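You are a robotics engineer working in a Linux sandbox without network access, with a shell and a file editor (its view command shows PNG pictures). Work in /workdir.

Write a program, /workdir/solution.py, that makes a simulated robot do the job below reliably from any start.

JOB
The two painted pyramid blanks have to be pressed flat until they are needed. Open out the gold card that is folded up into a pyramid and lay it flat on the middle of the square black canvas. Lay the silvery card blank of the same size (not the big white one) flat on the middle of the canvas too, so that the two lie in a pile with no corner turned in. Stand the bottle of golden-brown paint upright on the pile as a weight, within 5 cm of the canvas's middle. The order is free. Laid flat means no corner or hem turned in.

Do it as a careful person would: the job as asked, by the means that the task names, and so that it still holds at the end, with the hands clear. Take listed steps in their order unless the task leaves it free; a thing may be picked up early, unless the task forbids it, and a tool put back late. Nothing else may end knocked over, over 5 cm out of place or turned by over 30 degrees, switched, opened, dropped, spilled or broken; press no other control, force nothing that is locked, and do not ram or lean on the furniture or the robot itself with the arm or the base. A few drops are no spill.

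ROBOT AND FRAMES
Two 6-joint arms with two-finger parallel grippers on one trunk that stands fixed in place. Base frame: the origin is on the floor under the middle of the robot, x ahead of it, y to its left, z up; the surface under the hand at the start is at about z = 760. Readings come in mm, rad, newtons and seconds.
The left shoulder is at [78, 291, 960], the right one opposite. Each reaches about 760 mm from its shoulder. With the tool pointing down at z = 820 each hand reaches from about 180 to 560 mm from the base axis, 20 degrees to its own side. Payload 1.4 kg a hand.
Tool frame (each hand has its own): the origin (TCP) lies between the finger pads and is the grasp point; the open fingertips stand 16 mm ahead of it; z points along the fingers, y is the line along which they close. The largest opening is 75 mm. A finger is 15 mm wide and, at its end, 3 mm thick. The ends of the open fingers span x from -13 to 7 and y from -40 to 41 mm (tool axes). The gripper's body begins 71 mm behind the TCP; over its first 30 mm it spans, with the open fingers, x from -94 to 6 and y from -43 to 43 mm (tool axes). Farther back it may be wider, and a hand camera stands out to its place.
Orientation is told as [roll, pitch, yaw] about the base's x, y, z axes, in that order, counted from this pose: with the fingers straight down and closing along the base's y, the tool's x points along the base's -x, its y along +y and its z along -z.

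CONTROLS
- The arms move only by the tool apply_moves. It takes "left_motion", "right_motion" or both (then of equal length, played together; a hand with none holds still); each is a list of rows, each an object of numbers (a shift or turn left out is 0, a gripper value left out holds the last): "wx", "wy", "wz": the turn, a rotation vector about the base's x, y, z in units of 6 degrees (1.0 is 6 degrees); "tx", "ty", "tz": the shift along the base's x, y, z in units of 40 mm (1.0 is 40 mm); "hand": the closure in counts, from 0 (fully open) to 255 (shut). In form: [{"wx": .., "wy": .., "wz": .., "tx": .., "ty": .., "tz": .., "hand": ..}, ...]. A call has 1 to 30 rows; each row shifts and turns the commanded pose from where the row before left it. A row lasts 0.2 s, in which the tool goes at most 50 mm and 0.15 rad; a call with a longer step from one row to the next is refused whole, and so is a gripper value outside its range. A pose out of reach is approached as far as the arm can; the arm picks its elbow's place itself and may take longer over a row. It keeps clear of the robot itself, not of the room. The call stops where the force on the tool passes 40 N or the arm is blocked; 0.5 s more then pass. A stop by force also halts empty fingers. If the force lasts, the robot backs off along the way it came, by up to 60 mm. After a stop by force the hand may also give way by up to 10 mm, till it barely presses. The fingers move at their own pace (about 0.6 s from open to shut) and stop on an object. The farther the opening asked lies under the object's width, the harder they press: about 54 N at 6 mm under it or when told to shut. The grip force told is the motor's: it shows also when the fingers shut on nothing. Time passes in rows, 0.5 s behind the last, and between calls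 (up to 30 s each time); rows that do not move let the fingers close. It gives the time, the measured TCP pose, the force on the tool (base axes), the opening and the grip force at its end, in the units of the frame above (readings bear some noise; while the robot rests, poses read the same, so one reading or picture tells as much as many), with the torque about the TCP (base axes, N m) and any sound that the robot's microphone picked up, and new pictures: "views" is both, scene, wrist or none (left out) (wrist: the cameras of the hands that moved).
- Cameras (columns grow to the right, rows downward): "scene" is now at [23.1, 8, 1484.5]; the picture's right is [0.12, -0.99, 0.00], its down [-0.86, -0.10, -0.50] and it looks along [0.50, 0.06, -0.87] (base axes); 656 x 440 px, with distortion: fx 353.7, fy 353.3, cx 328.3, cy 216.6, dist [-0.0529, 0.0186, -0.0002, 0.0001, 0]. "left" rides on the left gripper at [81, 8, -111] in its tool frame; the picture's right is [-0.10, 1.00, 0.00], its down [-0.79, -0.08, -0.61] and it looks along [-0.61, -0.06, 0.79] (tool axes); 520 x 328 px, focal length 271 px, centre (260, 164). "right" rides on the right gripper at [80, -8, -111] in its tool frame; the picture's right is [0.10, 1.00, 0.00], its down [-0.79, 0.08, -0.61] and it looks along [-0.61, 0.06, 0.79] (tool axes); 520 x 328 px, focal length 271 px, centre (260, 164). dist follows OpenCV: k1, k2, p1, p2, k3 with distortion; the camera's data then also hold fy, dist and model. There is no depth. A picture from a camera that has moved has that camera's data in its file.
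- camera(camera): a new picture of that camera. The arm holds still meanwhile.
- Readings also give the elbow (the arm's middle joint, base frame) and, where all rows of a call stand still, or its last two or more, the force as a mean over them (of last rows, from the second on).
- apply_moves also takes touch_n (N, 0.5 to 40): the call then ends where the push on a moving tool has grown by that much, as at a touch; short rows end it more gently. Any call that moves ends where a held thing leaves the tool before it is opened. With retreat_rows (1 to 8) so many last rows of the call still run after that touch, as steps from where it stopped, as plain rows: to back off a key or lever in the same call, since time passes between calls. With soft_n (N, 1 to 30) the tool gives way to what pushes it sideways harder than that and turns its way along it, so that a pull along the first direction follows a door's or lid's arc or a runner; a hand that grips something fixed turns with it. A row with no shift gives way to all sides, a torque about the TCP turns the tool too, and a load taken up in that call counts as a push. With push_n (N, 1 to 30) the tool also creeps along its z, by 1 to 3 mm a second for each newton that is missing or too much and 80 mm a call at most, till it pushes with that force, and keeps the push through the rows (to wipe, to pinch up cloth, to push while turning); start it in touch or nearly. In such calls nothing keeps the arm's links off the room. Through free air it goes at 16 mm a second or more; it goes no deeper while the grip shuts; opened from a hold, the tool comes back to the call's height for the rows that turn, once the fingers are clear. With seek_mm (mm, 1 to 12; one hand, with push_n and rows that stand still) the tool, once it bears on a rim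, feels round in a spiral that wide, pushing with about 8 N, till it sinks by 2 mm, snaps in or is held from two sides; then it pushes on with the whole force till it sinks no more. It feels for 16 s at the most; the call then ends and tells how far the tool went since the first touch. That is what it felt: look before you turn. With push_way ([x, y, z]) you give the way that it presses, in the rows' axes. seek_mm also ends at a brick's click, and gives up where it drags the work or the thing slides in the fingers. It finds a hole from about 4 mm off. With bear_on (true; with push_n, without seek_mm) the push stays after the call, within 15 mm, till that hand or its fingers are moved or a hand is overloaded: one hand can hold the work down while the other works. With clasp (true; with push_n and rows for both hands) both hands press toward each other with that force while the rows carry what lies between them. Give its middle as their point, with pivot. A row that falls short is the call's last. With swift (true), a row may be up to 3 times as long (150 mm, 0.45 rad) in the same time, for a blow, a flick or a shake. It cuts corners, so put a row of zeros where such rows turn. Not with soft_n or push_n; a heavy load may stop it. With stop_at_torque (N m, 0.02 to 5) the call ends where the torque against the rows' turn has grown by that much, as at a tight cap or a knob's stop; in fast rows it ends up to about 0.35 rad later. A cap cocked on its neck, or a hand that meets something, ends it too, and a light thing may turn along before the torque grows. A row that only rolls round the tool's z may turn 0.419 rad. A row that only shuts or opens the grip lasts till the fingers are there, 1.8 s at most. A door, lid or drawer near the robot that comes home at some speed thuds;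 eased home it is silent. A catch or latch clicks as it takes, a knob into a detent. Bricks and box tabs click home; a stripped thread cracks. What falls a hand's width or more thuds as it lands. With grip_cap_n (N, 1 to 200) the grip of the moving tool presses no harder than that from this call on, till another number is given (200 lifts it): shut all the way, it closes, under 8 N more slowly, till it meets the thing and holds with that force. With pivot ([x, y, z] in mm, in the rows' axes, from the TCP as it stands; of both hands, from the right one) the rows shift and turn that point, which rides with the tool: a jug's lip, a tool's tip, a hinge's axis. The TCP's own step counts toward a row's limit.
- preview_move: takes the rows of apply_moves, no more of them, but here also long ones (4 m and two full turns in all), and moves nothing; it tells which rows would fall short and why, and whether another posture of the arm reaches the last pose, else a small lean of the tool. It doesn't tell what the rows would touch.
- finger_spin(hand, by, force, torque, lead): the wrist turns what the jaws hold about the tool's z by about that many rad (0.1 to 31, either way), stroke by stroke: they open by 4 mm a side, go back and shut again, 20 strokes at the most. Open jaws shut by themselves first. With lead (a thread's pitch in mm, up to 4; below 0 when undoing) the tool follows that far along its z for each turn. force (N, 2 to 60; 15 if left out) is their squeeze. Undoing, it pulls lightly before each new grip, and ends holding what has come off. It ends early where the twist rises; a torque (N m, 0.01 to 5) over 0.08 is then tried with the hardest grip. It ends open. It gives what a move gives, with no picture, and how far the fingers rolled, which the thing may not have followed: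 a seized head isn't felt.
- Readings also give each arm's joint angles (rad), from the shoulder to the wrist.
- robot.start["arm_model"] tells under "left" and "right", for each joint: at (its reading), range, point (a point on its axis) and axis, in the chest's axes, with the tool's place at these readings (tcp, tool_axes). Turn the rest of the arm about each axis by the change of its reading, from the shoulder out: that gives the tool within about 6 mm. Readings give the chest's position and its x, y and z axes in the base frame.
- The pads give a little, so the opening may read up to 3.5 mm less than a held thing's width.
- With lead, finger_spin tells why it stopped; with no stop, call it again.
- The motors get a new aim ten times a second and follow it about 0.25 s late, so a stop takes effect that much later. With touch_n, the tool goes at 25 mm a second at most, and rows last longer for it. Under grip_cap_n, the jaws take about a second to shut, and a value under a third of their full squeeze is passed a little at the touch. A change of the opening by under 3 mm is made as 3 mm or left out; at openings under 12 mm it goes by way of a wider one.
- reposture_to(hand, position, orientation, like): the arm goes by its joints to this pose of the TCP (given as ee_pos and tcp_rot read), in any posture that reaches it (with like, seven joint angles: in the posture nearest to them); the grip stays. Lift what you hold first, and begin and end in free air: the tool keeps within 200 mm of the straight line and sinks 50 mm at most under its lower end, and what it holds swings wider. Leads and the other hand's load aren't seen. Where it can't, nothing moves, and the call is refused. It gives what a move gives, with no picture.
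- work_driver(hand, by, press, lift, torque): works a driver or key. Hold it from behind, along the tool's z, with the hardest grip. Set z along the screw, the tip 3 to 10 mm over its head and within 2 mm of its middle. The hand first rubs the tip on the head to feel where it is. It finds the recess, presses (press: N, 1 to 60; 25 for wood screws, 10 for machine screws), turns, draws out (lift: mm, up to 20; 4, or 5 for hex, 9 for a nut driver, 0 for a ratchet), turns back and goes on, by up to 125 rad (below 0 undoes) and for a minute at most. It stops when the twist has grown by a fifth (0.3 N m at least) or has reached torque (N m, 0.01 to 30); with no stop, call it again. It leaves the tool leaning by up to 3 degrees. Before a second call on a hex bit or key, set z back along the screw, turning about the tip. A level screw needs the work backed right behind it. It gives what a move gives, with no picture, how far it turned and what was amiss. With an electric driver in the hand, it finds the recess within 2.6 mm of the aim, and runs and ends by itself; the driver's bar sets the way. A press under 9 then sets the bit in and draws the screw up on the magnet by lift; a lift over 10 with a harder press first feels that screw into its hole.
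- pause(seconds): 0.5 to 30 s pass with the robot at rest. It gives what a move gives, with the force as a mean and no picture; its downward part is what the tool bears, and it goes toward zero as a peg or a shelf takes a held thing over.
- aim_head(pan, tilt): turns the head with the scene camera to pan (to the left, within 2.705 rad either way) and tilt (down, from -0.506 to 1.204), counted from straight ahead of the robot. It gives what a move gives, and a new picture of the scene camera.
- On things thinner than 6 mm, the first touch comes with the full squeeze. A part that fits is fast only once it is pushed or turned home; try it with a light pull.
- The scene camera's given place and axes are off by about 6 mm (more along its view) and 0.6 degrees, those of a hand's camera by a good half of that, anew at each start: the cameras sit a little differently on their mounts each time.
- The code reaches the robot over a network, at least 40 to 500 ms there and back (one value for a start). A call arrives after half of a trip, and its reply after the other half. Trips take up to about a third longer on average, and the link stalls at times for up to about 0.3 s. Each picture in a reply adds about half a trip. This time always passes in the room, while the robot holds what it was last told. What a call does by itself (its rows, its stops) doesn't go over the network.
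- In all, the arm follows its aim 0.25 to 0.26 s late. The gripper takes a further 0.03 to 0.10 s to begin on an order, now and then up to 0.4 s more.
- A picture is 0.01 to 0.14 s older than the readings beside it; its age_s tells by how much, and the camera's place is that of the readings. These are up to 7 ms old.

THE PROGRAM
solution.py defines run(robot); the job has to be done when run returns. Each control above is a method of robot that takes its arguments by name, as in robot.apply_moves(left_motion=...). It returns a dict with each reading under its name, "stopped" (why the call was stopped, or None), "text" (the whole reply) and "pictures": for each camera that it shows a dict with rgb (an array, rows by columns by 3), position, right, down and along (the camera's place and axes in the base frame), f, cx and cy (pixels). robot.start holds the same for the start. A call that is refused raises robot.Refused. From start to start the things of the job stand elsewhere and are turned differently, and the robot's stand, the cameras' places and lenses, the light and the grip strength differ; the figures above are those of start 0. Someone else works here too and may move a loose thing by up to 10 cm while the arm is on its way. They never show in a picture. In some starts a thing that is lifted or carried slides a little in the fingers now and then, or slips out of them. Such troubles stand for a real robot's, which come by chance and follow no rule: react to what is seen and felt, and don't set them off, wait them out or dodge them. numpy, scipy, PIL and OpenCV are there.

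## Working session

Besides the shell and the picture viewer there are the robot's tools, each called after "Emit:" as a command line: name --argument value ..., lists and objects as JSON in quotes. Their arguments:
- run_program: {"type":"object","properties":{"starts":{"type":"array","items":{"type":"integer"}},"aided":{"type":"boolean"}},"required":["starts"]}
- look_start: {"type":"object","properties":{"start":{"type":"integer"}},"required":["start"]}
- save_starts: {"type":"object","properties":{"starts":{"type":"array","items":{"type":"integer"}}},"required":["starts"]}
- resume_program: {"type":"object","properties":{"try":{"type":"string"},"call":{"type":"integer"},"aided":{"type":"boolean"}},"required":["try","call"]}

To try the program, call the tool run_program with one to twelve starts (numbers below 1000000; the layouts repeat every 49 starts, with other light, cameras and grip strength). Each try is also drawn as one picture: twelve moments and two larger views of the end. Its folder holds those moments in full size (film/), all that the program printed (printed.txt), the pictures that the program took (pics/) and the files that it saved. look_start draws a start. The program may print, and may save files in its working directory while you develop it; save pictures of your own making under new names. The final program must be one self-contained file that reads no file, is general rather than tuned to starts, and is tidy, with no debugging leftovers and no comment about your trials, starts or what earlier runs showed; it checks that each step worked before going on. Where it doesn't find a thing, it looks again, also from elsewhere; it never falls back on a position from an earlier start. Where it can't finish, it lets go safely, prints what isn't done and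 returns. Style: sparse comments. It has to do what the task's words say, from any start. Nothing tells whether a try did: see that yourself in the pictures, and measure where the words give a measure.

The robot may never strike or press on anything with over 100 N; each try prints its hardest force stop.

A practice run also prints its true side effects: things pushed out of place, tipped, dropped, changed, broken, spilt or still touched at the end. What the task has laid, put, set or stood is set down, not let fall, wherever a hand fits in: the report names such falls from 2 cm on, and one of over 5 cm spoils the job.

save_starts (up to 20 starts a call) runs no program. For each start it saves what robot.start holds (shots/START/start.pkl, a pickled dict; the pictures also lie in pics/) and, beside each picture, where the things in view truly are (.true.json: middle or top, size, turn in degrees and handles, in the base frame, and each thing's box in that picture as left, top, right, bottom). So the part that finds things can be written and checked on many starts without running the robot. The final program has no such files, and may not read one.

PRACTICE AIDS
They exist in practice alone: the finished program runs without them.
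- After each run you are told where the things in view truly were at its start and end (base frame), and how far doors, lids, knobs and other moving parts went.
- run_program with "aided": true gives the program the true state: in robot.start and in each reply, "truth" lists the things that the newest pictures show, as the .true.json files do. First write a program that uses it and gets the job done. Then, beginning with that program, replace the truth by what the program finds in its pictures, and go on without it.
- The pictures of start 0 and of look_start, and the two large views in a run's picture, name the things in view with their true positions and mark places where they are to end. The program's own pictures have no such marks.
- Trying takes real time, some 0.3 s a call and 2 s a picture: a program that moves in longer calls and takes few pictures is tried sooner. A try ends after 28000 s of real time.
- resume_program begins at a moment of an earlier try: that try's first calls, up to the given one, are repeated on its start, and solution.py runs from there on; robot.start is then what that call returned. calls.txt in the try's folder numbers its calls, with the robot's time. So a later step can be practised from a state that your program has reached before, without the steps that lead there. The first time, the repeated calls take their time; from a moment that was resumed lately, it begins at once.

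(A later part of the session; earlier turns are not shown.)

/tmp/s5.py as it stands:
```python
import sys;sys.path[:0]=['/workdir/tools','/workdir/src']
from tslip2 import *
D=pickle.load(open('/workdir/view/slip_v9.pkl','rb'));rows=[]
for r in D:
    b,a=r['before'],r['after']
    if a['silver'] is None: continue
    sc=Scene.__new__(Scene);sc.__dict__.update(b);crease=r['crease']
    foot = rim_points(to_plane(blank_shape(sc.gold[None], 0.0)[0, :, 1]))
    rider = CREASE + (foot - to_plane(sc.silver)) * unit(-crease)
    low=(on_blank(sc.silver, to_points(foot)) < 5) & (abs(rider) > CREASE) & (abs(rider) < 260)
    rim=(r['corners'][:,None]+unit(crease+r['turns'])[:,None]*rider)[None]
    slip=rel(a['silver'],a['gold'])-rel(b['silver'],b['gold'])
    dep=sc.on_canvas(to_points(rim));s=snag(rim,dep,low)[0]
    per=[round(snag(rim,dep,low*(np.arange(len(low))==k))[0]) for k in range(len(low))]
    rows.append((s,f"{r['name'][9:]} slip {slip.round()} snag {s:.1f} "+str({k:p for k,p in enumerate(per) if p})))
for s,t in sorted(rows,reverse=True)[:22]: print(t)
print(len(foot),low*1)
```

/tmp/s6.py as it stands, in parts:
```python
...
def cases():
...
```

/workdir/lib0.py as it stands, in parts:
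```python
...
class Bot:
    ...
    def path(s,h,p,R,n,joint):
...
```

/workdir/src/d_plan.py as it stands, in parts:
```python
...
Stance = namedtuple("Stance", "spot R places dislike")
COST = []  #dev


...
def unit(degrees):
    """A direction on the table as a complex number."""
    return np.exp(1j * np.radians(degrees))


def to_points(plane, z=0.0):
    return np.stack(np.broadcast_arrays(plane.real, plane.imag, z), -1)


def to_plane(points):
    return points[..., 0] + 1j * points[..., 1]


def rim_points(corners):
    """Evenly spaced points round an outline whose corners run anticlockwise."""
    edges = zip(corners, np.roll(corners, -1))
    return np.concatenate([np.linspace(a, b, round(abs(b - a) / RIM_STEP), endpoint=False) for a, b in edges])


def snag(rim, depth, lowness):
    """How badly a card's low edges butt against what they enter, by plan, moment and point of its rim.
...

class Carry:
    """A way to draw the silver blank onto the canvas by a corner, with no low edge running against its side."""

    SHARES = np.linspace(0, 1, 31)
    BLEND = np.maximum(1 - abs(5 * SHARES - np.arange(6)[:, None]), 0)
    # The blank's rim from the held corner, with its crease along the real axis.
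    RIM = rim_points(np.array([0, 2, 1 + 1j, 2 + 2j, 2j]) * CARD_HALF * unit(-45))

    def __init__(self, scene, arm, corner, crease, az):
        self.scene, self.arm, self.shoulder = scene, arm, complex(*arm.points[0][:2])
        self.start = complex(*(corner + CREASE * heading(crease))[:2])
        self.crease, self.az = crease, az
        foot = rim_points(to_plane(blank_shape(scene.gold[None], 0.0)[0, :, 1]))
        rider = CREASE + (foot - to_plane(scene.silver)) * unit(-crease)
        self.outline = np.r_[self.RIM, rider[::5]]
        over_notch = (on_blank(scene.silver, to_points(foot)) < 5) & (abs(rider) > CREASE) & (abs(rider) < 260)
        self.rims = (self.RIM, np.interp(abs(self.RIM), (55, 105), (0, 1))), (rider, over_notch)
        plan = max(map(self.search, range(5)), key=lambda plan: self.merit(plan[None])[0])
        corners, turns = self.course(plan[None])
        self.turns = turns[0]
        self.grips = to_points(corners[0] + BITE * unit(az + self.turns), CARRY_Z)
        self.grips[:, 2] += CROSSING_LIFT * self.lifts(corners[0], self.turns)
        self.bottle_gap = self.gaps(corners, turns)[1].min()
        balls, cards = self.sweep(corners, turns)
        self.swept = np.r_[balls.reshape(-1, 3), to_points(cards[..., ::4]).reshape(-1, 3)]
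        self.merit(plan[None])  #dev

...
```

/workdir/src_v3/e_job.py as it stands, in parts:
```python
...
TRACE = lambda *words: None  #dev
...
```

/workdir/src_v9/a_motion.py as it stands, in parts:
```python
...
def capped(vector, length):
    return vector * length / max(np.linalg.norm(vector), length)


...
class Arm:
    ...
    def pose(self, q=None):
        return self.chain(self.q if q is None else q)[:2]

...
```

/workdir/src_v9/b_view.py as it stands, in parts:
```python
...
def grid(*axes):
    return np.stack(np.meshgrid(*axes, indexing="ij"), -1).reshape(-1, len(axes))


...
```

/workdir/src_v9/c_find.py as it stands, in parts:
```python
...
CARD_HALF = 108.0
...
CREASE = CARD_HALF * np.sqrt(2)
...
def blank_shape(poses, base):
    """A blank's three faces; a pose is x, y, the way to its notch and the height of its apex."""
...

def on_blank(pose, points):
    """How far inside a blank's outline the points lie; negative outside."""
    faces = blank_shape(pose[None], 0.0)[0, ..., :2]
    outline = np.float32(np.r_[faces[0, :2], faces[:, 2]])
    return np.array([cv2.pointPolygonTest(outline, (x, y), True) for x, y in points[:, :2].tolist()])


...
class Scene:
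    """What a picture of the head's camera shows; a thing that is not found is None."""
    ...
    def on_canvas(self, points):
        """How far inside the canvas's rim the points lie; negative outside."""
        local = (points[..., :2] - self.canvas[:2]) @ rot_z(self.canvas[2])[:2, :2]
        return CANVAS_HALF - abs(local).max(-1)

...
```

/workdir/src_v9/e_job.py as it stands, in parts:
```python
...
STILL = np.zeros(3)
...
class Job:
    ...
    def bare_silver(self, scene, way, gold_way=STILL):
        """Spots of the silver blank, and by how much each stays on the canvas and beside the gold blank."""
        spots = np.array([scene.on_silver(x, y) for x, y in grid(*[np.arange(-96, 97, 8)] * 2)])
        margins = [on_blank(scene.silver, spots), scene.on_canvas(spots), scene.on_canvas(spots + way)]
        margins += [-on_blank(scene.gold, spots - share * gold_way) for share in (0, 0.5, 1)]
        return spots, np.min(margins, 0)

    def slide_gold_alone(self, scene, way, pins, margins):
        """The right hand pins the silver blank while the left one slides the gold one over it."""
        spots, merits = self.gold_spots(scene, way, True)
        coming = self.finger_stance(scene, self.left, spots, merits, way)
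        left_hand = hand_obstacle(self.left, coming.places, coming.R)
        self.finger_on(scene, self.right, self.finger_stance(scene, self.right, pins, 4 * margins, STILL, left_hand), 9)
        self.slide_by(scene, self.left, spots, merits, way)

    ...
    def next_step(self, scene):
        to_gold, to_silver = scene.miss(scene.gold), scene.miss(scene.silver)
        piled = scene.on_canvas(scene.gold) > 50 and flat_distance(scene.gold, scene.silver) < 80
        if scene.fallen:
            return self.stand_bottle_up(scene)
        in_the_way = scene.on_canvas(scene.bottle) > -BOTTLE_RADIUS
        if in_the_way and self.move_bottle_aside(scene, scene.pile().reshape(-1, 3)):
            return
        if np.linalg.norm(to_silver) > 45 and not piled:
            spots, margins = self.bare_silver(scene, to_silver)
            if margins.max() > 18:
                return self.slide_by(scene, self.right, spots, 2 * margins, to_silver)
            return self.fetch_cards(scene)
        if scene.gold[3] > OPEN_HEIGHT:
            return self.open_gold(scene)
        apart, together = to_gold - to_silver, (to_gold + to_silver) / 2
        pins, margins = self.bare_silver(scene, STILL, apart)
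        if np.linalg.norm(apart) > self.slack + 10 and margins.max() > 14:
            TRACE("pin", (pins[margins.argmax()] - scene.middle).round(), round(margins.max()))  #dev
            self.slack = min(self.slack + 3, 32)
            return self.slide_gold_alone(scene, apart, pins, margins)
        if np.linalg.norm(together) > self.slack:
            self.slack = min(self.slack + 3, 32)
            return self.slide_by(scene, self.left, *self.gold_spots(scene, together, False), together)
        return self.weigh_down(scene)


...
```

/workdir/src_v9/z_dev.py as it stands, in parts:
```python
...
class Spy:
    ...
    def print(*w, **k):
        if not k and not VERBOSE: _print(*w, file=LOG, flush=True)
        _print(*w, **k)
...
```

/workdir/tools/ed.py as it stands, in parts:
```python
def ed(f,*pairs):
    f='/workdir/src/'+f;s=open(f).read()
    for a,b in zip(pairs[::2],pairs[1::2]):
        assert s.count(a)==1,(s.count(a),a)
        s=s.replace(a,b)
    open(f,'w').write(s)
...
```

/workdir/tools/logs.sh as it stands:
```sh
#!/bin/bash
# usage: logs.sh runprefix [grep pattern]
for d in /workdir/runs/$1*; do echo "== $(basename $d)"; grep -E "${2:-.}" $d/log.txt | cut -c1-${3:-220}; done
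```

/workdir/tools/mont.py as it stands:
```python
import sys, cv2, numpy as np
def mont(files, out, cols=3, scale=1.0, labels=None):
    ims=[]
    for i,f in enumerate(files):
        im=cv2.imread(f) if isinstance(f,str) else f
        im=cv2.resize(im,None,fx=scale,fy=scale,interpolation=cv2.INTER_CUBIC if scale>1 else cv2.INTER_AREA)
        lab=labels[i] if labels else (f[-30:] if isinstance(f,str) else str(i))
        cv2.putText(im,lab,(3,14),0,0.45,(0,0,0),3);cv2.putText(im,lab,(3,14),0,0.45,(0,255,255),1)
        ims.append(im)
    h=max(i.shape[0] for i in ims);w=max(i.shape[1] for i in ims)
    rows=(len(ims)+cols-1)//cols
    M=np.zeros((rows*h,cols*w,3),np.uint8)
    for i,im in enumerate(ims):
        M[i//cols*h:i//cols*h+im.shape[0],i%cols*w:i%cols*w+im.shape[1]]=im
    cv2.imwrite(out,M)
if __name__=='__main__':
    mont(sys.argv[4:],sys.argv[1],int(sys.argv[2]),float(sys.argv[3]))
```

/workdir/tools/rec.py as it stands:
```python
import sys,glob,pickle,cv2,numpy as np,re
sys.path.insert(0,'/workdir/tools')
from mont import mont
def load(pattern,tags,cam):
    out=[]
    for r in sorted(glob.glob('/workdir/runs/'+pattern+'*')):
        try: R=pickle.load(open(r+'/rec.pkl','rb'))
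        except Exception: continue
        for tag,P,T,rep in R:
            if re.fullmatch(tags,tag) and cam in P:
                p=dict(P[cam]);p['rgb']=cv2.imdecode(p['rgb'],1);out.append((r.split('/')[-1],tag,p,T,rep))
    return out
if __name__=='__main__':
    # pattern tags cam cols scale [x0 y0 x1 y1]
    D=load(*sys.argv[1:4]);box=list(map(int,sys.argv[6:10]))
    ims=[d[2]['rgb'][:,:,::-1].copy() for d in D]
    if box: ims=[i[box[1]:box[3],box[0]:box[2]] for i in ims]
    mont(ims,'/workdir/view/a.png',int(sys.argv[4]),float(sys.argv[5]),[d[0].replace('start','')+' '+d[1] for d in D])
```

View /workdir/view/a.png

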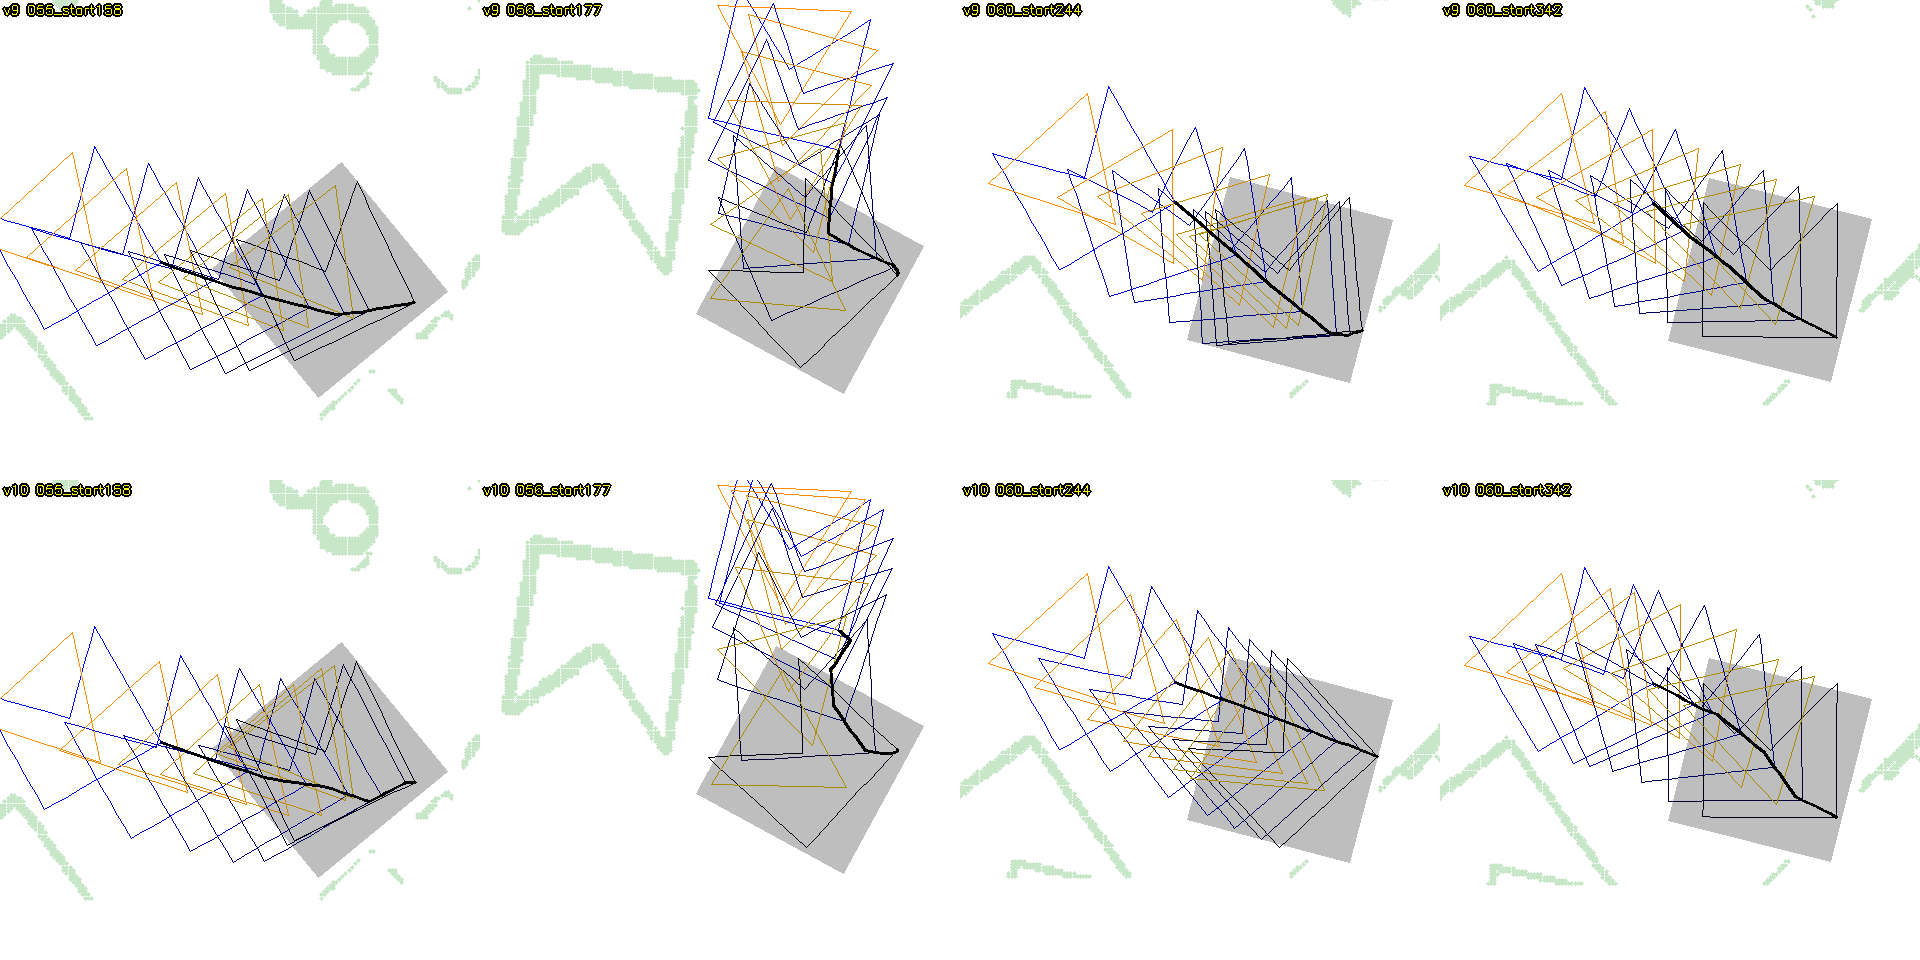

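```bash
cd /workdir && python - <<'E'
import sys; sys.path.insert(0,'tools')
from ed import ed
ed('d_plan.py',
'''        over_notch = (on_blank(scene.silver, to_points(foot)) < 5) & (abs(rider) > CREASE) & (abs(rider) < 260)
        self.rims = (self.RIM, np.interp(abs(self.RIM), (55, 105), (0, 1))), (rider, over_notch)
''','''        # The blank hangs low away from the hand, and the pyramid's foot where it juts into the blank's notch.
        self.rims = ((self.RIM, np.interp(abs(self.RIM), (55, 105), (0, 1))),
                     (rider, np.interp(abs(rider - 2 * CARD_HALF * unit(-45)), (100, 160), (1, 0))))
''')
E
sed -i 's/    low=(on_blank.*/    low=np.interp(abs(rider - 2 * CARD_HALF * unit(-45)), (100, 160), (1, 0))/; s/low\*1/low.round(1)/' /tmp/s5.py; python /tmp/s5.py | cut -c1-150
cat > /tmp/s10.py <<'E'
import sys;sys.path[:0]=['/workdir/tools','/workdir/src']
from tslip2 import *
from multiprocessing import Pool
F=[f for f in sorted(glob.glob('/workdir/view/slip/*.pkl')) if f.split('start')[1][:-4] in sys.argv[1:]]
with Pool(2) as P: D=P.map(one,F,1)
for b in D: print(b['name'],(b['turns'][::6]+b['crease']).round().astype(int),list(b['report'].values()))
pickle.dump(D,open('/workdir/view/slip_x.pkl','wb'))
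E
python /tmp/s10.py 342 244 391 195 158 293
```

```text
195 slip [ 35. 106.] snag 329.5 {3: 1, 4: 3, 5: 6, 6: 9, 7: 9, 8: 10, 9: 9, 11: 282}
391 slip [ 58. 132.] snag 283.4 {4: 3, 5: 5, 6: 7, 7: 8, 8: 8, 9: 4, 11: 248}
158 slip [ 7. 12.] snag 117.1 {4: 96, 11: 21}
244 slip [51. 82.] snag 51.3 {4: 5, 5: 10, 6: 14, 7: 14, 8: 7}
342 slip [31. 79.] snag 39.6 {3: 1, 4: 3, 5: 8, 6: 11, 7: 11, 8: 6}
192 slip [ 4. 12.] snag 0.0 {}
188 slip [13.  3.] snag 0.0 {}
135 slip [ 9. 10.] snag 0.0 {}
293 slip [17. 18.] snag 0.0 {}
194 slip [-11.  -2.] snag 0.0 {}
193 slip [17. 14.] snag 0.0 {}
191 slip [17. 13.] snag 0.0 {}
190 slip [-27.  -8.] snag 0.0 {}
189 slip [-17.   0.] snag 0.0 {}
187 slip [-1. -2.] snag 0.0 {}
186 slip [ 5. -2.] snag 0.0 {}
185 slip [ 5. -3.] snag 0.0 {}
184 slip [3. 9.] snag 0.0 {}
183 slip [8. 6.] snag 0.0 {}
182 slip [21. 17.] snag 0.0 {}
181 slip [13. 16.] snag 0.0 {}
180 slip [-15. -13.] snag 0.0 {}
30 [0.  0.  0.  0.  0.4 0.7 1.  1.  1.  1.  1.  1.  1.  1.  0.7 0.3 0.  0.  0.  0.  0.  0.  0.  0.  0.  0.  0.  0.  0.  0. ]
055_start158 [75 75 76 75 75 72] [(0.0, 0.1), 0, 92, -43, 19]
059_start195 [ 75  80  82  87  90 100] [(0.0, 0.0), 0, 177, -47, 25]
060_start244 [75 77 80 84 86 88] [(0.0, 0.0), 0, 127, -51, 22]
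060_start293 [79 81 84 85 88 89] [(0.0, 0.0), 0, 125, -49, 33]
060_start342 [76 80 84 87 88 88] [(0.0, 0.0), 0, 140, -50, 24]
060_start391 [ 75  83  88  94  95 100] [(0.0, 0.0), 0, 179, -52, 22]
```

```bash
cd /workdir && python - <<'E'
import sys; sys.path.insert(0,'tools')
from ed import ed
ed('c_find.py',
'''def on_blank(pose, points):
    """How far inside a blank's outline the points lie; negative outside."""
    faces = blank_shape(pose[None], 0.0)[0, ..., :2]
    outline = np.float32(np.r_[faces[0, :2], faces[:, 2]])
    return np.array([cv2.pointPolygonTest(outline, (x, y), True) for x, y in points[:, :2].tolist()])
''','''def blank_outline(pose):
    faces = blank_shape(pose[None], 0.0)[0, ..., :2]
    return np.r_[faces[0, :2], faces[:, 2]]


def on_blank(pose, points):
    """How far inside a blank's outline the points lie; negative outside."""
    outline = np.float32(blank_outline(pose))
    depths = [cv2.pointPolygonTest(outline, point, True) for point in points[..., :2].reshape(-1, 2).tolist()]
    return np.reshape(depths, points.shape[:-1])
''')
ed('d_plan.py',
'''class Carry:
''','''def first_leg(scene, way):
    """The next stretch to slide the gold blank; it makes a detour where its edges would catch on the straight way."""
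    rim = rim_points(to_plane(blank_outline(scene.gold)))
    lowness = np.interp(abs(rim - to_plane(scene.gold)), (70, 105), (0, 1))
    goal, bends = to_plane(way), to_plane(way[:2] / 2 + grid(*[np.arange(-120, 121, 15.0)] * 2))
    bends = np.r_[goal, bends[abs(bends) > 30]][:, None]
    shares = np.linspace(0, 1, 13)
    rims = rim + np.c_[bends * shares, bends + (goal - bends) * shares[1:]][..., None]
    depths = on_blank(scene.silver, to_points(rims)), scene.on_canvas(to_points(rims))
    cost = sum(snag(rims, depth, lowness) for depth in depths) + (abs(bends) + abs(goal - bends))[:, 0] / 4
    cost[1:] += 15
    LEGS[:] = cost[0] - abs(goal) / 4, cost.min() - abs(goal) / 4  #dev
    return capped(to_points(bends[cost.argmin(), 0]), 90)


class Carry:
''',
'''COST = []  #dev
''','''COST, LEGS = [], []  #dev
''')
ed('e_job.py',
'''        pins, margins = self.bare_silver(scene, STILL, apart)
        if np.linalg.norm(apart) > self.slack + 10 and margins.max() > 14:
            TRACE("pin", (pins[margins.argmax()] - scene.middle).round(), round(margins.max()))  #dev
            self.slack = min(self.slack + 3, 32)
            return self.slide_gold_alone(scene, apart, pins, margins)
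''','''        leg = first_leg(scene, apart)
        pins, margins = self.bare_silver(scene, STILL, leg)
        if np.linalg.norm(apart) > self.slack + 10 and margins.max() > 14:
            TRACE("pin", (pins[margins.argmax()] - scene.middle).round(), round(margins.max()), "apart", apart.round(), np.round(LEGS))  #dev
            self.slack = min(self.slack + 3, 32)
            return self.slide_gold_alone(scene, leg, pins, margins)
''')
E
cat > /tmp/s11.py <<'E'
import sys,time;sys.path[:0]=['/workdir/tools','/workdir/src','/tmp']
from s6 import *
import d_plan
for name,(can,sil,gold),way,after in cases():
    sc=Scene.__new__(Scene);sc.canvas=can;sc.silver=sil+[*can[:2],0,0];sc.gold=gold+[*can[:2],0,0]
    t=time.time();leg=first_leg(sc,way)
    if np.linalg.norm(leg-way)>1: print(name,way,leg.round(),np.round(d_plan.LEGS))
print(time.time()-t)
E
python /tmp/s11.py; python build.py; grep -n "LOOK" runs/060_start391/log.txt | head -5 | cut -c1-120
```

```text
033_start107 [-103.  -14.    0.] [-89. -12.   0.] [18. 18.]
051_start139 [-14. -64.   0.] [-22. -47.   0.] [80. 20.]
058_start101 [-141.  -35.    0.] [-87. -24.   0.] [27. 17.]
058_start98 [-57. -75.   0.] [-54. -72.   0.] [0. 0.]
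060_start244 [ -79. -143.    0.] [-84.  18.   0.] [171.  36.]
060_start342 [ -51. -143.    0.] [-40. -12.   0.] [26. 21.]
060_start342 [ -10. -130.    0.] [ -7. -90.   0.] [0. 0.]
060_start391 [ -54. -182.    0.] [-42.  -1.   0.] [97. 30.]
0.2310624122619629
1:[3] LOOK can [ 443. -108.   76.] sil [163, 334, 30, 0] gold [181, 367, 222, 88] bot [297, -104, 760] [0.95 0.9  0.77 0
14:[44] LOOK can [ 444. -108.   75.] sil [31, 20, 14, 0] gold [66, 172, 209, 79] bot [297, -103, 760] [0.68 0.89 0.83 0.
16:[50] LOOK can [ 443. -108.   75.] sil [11, 4, 13, 0] gold [66, 172, 209, 79] bot [297, -103, 760] [0.77 0.9  0.84 0.8
20:[63] LOOK can [ 443. -108.   75.] sil [12, -10, 7, 0] gold [36, 162, 209, 6] bot [297, -104, 760] [0.8  0.89 0.9  0.8
28:[89] LOOK can [ 443. -108.   75.] sil None gold None bot [298, -104, 760] [0.7  0.9  0.42 0.4 ]
```

Emit:
resume_program --try "060_start391" --call 63 --aided true

```text
start 391: the program ran to its end; ended at 442 s after 167 calls; force stops 0; side effects: none; picture: runs/061_start391/film.png
truly, at the start (base frame, mm): folded gold pyramid middle [625.0, 260.0, 792.0], its own corners [[532.0, 179.0, 767.0], [539.0, 172.0, 767.0], [747.0, 227.0, 762.0], [599.0, 384.0, 762.0]], 73% lying open; middle of the canvas top [447.0, -100.0, 775.0], turned -15.0 degrees; top silver blank middle [590.0, 220.0, 764.0], its own corners [[759.0, 194.0, 764.0], [649.0, 381.0, 761.0], [461.0, 268.0, 767.0], [565.0, 82.0, 766.0]], 100% lying open; gold paint bottle middle [736.0, -203.0, 807.0], turned 180.0 degrees; black canvas panel middle [447.0, -100.0, 768.0], turned -15.0 degrees; big white pyramid blank middle [303.0, 353.0, 761.0], its own corners [[93.0, 367.0, 762.0], [231.0, 138.0, 761.0], [474.0, 313.0, 764.0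], [320.0, 525.0, 765.0]], 100% lying open
truly, at the end (base frame, mm): folded gold pyramid middle [436.0, -140.0, 778.0], its own corners [[309.0, -30.0, 779.0], [306.0, -246.0, 777.0], [521.0, -249.0, 778.0], [524.0, -33.0, 780.0]], 100% lying open; middle of the canvas top [444.0, -116.0, 775.0], turned -13.0 degrees; top silver blank middle [425.0, -145.0, 777.0], its own corners [[585.0, -207.0, 777.0], [518.0, -1.0, 777.0], [310.0, -70.0, 780.0], [371.0, -274.0, 782.0]], 100% lying open; gold paint bottle middle [428.0, -125.0, 824.0], turned -163.0 degrees; big white pyramid blank middle [303.0, 353.0, 761.0], its own corners [[93.0, 367.0, 762.0], [231.0, 138.0, 761.0], [474.0, 313.0, 764.0], [320.0, 525.0, 765.0]], 100% lying open; dish of white glue middle [64.0, 523.0, 774.0], turned 135.0 degrees; gold paint cap middle [428.0, -124.0, 866.0], turned -163.0 degrees
truly, parts that move: dial turns from 0 (shut) to 355 (open) degrees: 0 at the start, 0 to 0 on the way, 0 at the end; small spray bottle trigger turns from 0 (shut) to 20 (open) degrees: -0 at the start, -0 to -0 on the way, -0 at the end
Trouble: the cards are not where they were
Done.
```

Emit:
resume_program --try "060_start342" --call 67 --aided true

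```text
start 342: the program ran to its end; ended at 801 s after 374 calls; force stops 0; side effects: none; picture: runs/062_start342/film.png
truly, at the start (base frame, mm): folded gold pyramid middle [625.0, 260.0, 792.0], its own corners [[532.0, 179.0, 767.0], [539.0, 172.0, 767.0], [747.0, 227.0, 762.0], [599.0, 384.0, 762.0]], 73% lying open; middle of the canvas top [447.0, -100.0, 775.0], turned -15.0 degrees; top silver blank middle [590.0, 220.0, 764.0], its own corners [[759.0, 194.0, 764.0], [649.0, 381.0, 761.0], [461.0, 268.0, 767.0], [565.0, 82.0, 766.0]], 100% lying open; gold paint bottle middle [736.0, -203.0, 807.0], turned 180.0 degrees; black canvas panel middle [447.0, -100.0, 768.0], turned -15.0 degrees; big white pyramid blank middle [303.0, 353.0, 761.0], its own corners [[93.0, 367.0, 762.0], [231.0, 138.0, 761.0], [474.0, 313.0, 764.0], [320.0, 525.0, 765.0]], 100% lying open
truly, at the end (base frame, mm): folded gold pyramid middle [327.0, -131.0, 779.0], its own corners [[347.0, -298.0, 772.0], [494.0, -139.0, 792.0], [338.0, 6.0, 785.0], [191.0, -151.0, 781.0]], 100% lying open; middle of the canvas top [445.0, -107.0, 775.0], turned -16.0 degrees; top silver blank middle [420.0, -204.0, 799.0], its own corners [[584.0, -225.0, 832.0], [495.0, -90.0, 776.0], [294.0, -158.0, 799.0], [397.0, -310.0, 748.0]], 85% lying open; gold paint bottle middle [736.0, -203.0, 807.0], turned 180.0 degrees; big white pyramid blank middle [303.0, 353.0, 761.0], its own corners [[93.0, 367.0, 762.0], [231.0, 138.0, 761.0], [474.0, 313.0, 764.0], [320.0, 525.0, 765.0]], 100% lying open; strip of clear tape middle [-70.0, 527.0, 809.0], its own corners [[-45.0, 542.0, 808.0], [-59.0, 554.0, 808.0], [-96.0, 512.0, 810.0], [-81.0, 499.0, 810.0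]], 100% lying open; strip of clear tape middle [-93.0, 549.0, 809.0], its own corners [[-64.0, 562.0, 807.0], [-77.0, 576.0, 807.0], [-121.0, 536.0, 810.0], [-109.0, 522.0, 810.0]], 100% lying open; strip of clear tape middle [-115.0, 572.0, 810.0], its own corners [[-90.0, 585.0, 808.0], [-104.0, 598.0, 808.0], [-140.0, 559.0, 810.0], [-126.0, 546.0, 810.0]], 100% lying open; tape rail middle [-117.0, 548.0, 785.0], turned 135.0 degrees; strip of clear tape middle [-138.0, 595.0, 809.0], its own corners [[-109.0, 605.0, 807.0], [-121.0, 620.0, 807.0], [-166.0, 584.0, 810.0], [-154.0, 569.0, 810.0]], 100% lying open
truly, parts that move: dial turns from 0 (shut) to 355 (open) degrees: 0 at the start, 0 to 0 on the way, 0 at the end
Trouble: the cards are not where they were
Trouble: the cards are not where they were
Trouble: not found: silver card
Trouble: not found: silver card
Trouble: not found: silver card
Not done: the gold card is not on the canvas's middle; the bottle does not stand on the canvas's middle
```

Emit:
resume_program --try "060_start244" --call 61 --aided true

```text
start 244: the program ran to its end; ended at 363 s after 136 calls; force stops 0; side effects: none; picture: runs/063_start244/film.png
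truly, at the start (base frame, mm): folded gold pyramid middle [625.0, 260.0, 792.0], its own corners [[532.0, 179.0, 767.0], [539.0, 172.0, 767.0], [747.0, 227.0, 762.0], [599.0, 384.0, 762.0]], 73% lying open; middle of the canvas top [447.0, -100.0, 775.0], turned -15.0 degrees; top silver blank middle [590.0, 220.0, 764.0], its own corners [[759.0, 194.0, 764.0], [649.0, 381.0, 761.0], [461.0, 268.0, 767.0], [565.0, 82.0, 766.0]], 100% lying open; gold paint bottle middle [736.0, -203.0, 807.0], turned 180.0 degrees; black canvas panel middle [447.0, -100.0, 768.0], turned -15.0 degrees; big white pyramid blank middle [303.0, 353.0, 761.0], its own corners [[93.0, 367.0, 762.0], [231.0, 138.0, 761.0], [474.0, 313.0, 764.0], [320.0, 525.0, 765.0]], 100% lying open
truly, at the end (base frame, mm): folded gold pyramid middle [456.0, -7.0, 780.0], its own corners [[313.0, 79.0, 775.0], [344.0, -130.0, 776.0], [557.0, -100.0, 777.0], [525.0, 113.0, 775.0]], 100% lying open; middle of the canvas top [447.0, -100.0, 775.0], turned -15.0 degrees; top silver blank middle [375.0, -229.0, 742.0], its own corners [[504.0, -346.0, 775.0], [456.0, -111.0, 776.0], [248.0, -181.0, 778.0], [368.0, -257.0, 621.0]], 54% lying open; gold paint bottle middle [736.0, -203.0, 807.0], turned 180.0 degrees; big white pyramid blank middle [303.0, 353.0, 761.0], its own corners [[93.0, 367.0, 762.0], [231.0, 138.0, 761.0], [474.0, 313.0, 764.0], [320.0, 525.0, 765.0]], 100% lying open; strip of clear tape middle [-70.0, 527.0, 809.0], its own corners [[-45.0, 542.0, 808.0], [-59.0, 554.0, 808.0], [-96.0, 512.0, 810.0], [-81.0, 499.0, 810.0]], 100% lying open; strip of clear tape middle [-93.0, 549.0, 809.0], its own corners [[-64.0, 562.0, 807.0], [-77.0, 576.0, 807.0], [-121.0, 536.0, 810.0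], [-109.0, 522.0, 810.0]], 100% lying open; strip of clear tape middle [-115.0, 572.0, 810.0], its own corners [[-90.0, 585.0, 808.0], [-104.0, 598.0, 808.0], [-140.0, 559.0, 810.0], [-126.0, 546.0, 810.0]], 100% lying open; tape rail middle [-117.0, 548.0, 785.0], turned 135.0 degrees; strip of clear tape middle [-138.0, 595.0, 809.0], its own corners [[-109.0, 605.0, 807.0], [-121.0, 620.0, 807.0], [-166.0, 584.0, 810.0], [-154.0, 569.0, 810.0]], 100% lying open
truly, parts that move: dial turns from 0 (shut) to 355 (open) degrees: 0 at the start, 0 to 0 on the way, 0 at the end
Trouble: not found: silver card
Trouble: not found: silver card
Trouble: not found: silver card
Trouble: not found: silver card
Trouble: not found: silver card
Trouble: not found: silver card
Trouble: not found: silver card
Trouble: not found: silver card
Trouble: not found: silver card
Trouble: not found: silver card
Not done: the gold card is not on the canvas's middle; the gold card does not lie flat; the bottle does not stand on the canvas's middle
```

```bash
cd /workdir; for r in 061 062 063; do bash tools/logs.sh $r 'LOOK|Trouble|slid|pin |STOP' 110 | head -22 | sed 's/bot .*//; s/can \[[^]]*\]//'; done; python - <<'E'
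import sys; sys.path.insert(0,'tools')
from rec import load
from mont import mont
import cv2
ims=[];lab=[]
for s in ('061','062','063'):
    D=load(s,'survey','scene')[:4]
    for d in D: ims.append(d[2]['rgb'][130:350,220:480,::-1].copy()); lab.append(d[0])
mont(ims,'view/a.png',4,1.8,lab)
E
```

```text
== 061_start391
[3] LOOK  sil [12, -10, 8, 0] gold [36, 161, 209, 6] 
pin [-22. -63.   1.] 60 apart [ -54. -181.    0.] [122.  31.]
slid [-42.  -1.   0.] [-32.  -1.   1.]
[28] LOOK  sil [6, -2, 21, 0] gold [-2, 164, 214, 6] 
pin [-74.  27.   1.] 44 apart [ -20. -181.    0.] [19. 19.]
slid [-10. -89.   0.] [ -2. -68.   2.]
[53] LOOK  sil [6, -35, 21, 0] gold [26, 144, 199, 0] 
pin [-20. -79.   1.] 51 apart [ -50. -190.    0.] [586.  21.]
Trouble: the cards are not where they were
[57] LOOK  sil [6, -35, 21, 0] gold [26, 145, 199, 0] 
pin [ 11. -93.   1.] 45 apart [ -50. -190.    0.] [553.  21.]
slid [-36. -82.   0.] [-33. -83.   2.]
[81] LOOK  sil [-3, -27, 20, 0] gold [-5, 69, 195, 0] 
pin [-91. -17.   1.] 28 apart [ -28. -106.    0.] [6. 6.]
slid [-23. -87.   0.] [-23. -86.   2.]
[106] LOOK  sil [1, -29, 17, 0] gold [-13, 3, 178, 0] 
pin [-88. -15.   1.] 28 apart [-17. -36.   0.] [-0. -0.]
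slid [-17. -36.   0.] [-14. -35.   0.]
[130] LOOK  sil [0, -20, 20, 0] gold [-26, -22, 181, 3] 
[167] LOOK  sil [2, -21, 18, 0] gold [-28, -22, 179, 0] 
== 062_start342
[3] LOOK  sil [31, -31, 356, 0] gold [55, 102, 221, 11] 
pin [-37. -82.   1.] 44 apart [ -52. -143.    0.] [26. 21.]
slid [-41. -11.   0.] [-35. -10.   1.]
[28] LOOK  sil [34, -26, 360, 0] gold [22, 93, 232, 15] 
pin [-30. -58.   1.] 44 apart [ -14. -131.    0.] [0. 0.]
slid [-10. -89.   0.] [ -4. -85.   2.]
[53] LOOK  sil [43, -36, 349, 0] gold [55, 74, 222, 0] 
pin [-22. -80.   1.] 45 apart [ -40. -117.    0.] [0. 0.]
slid [-29. -85.   0.] [-23. -82.   2.]
[77] LOOK  sil [48, -43, 343, 0] gold [72, 65, 215, 0] 
slid [-33.  38.   0.] [-31.  38.   1.]
[92] LOOK  sil [28, -18, 332, 0] gold [68, 82, 206, 7] 
pin [-48. -41.   1.] 45 apart [ -69. -100.    0.] [0. 0.]
slid [-51. -74.   0.] [-36. -66.   4.]
[117] LOOK  sil [-9, -63, 325, 0] gold [44, 33, 202, 2] 
slid [22. 54.  0.] [23. 55.  0.]
[132] LOOK  sil [15, -9, 324, 0] gold [67, 90, 201, 7] 
pin [-63. -22.   1.] 48 apart [-80. -95.   0.] [0. 0.]
slid [-58. -69.   0.] [-42. -64.   6.]
[154] LOOK  sil [-13, -52, 318, 0] gold [33, 42, 209, 3] 
slid [25. 42.  0.] [26. 39.  0.]
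== 063_start244
[3] LOOK  sil [12, 2, 13, 0] gold [61, 135, 203, 31] 
pin [-24. -56.   1.] 59 apart [ -79. -143.    0.] [157.  36.]
slid [-84.  19.   0.] [-80.  16.   0.]
[25] LOOK  sil [-10, 13, 32, 0] gold [-14, 161, 204, 28] 
pin [-12. -74.   1.] 36 apart [ -24. -163.    0.] [8. 8.]
slid [-13. -89.   0.] [-10. -88.   3.]
[49] LOOK  sil None gold [-12, 91, 188, 16] 
[52] LOOK  sil None gold [-11, 91, 188, 17] 
[55] LOOK  sil None gold [-12, 93, 188, 14] 
Trouble: not found: silver card
[58] LOOK  sil None gold [-12, 91, 188, 15] 
[61] LOOK  sil None gold [-12, 90, 188, 16] 
[64] LOOK  sil None gold [-12, 93, 188, 16] 
Trouble: not found: silver card
[67] LOOK  sil None gold [-12, 92, 188, 15] 
[70] LOOK  sil None gold [-12, 89, 188, 16] 
[73] LOOK  sil None gold [-12, 93, 188, 16] 
Trouble: not found: silver card
[76] LOOK  sil None gold [-12, 92, 188, 16] 
[79] LOOK  sil None gold [-11, 91, 188, 17] 
[82] LOOK  sil None gold [-12, 93, 188, 15] 
```

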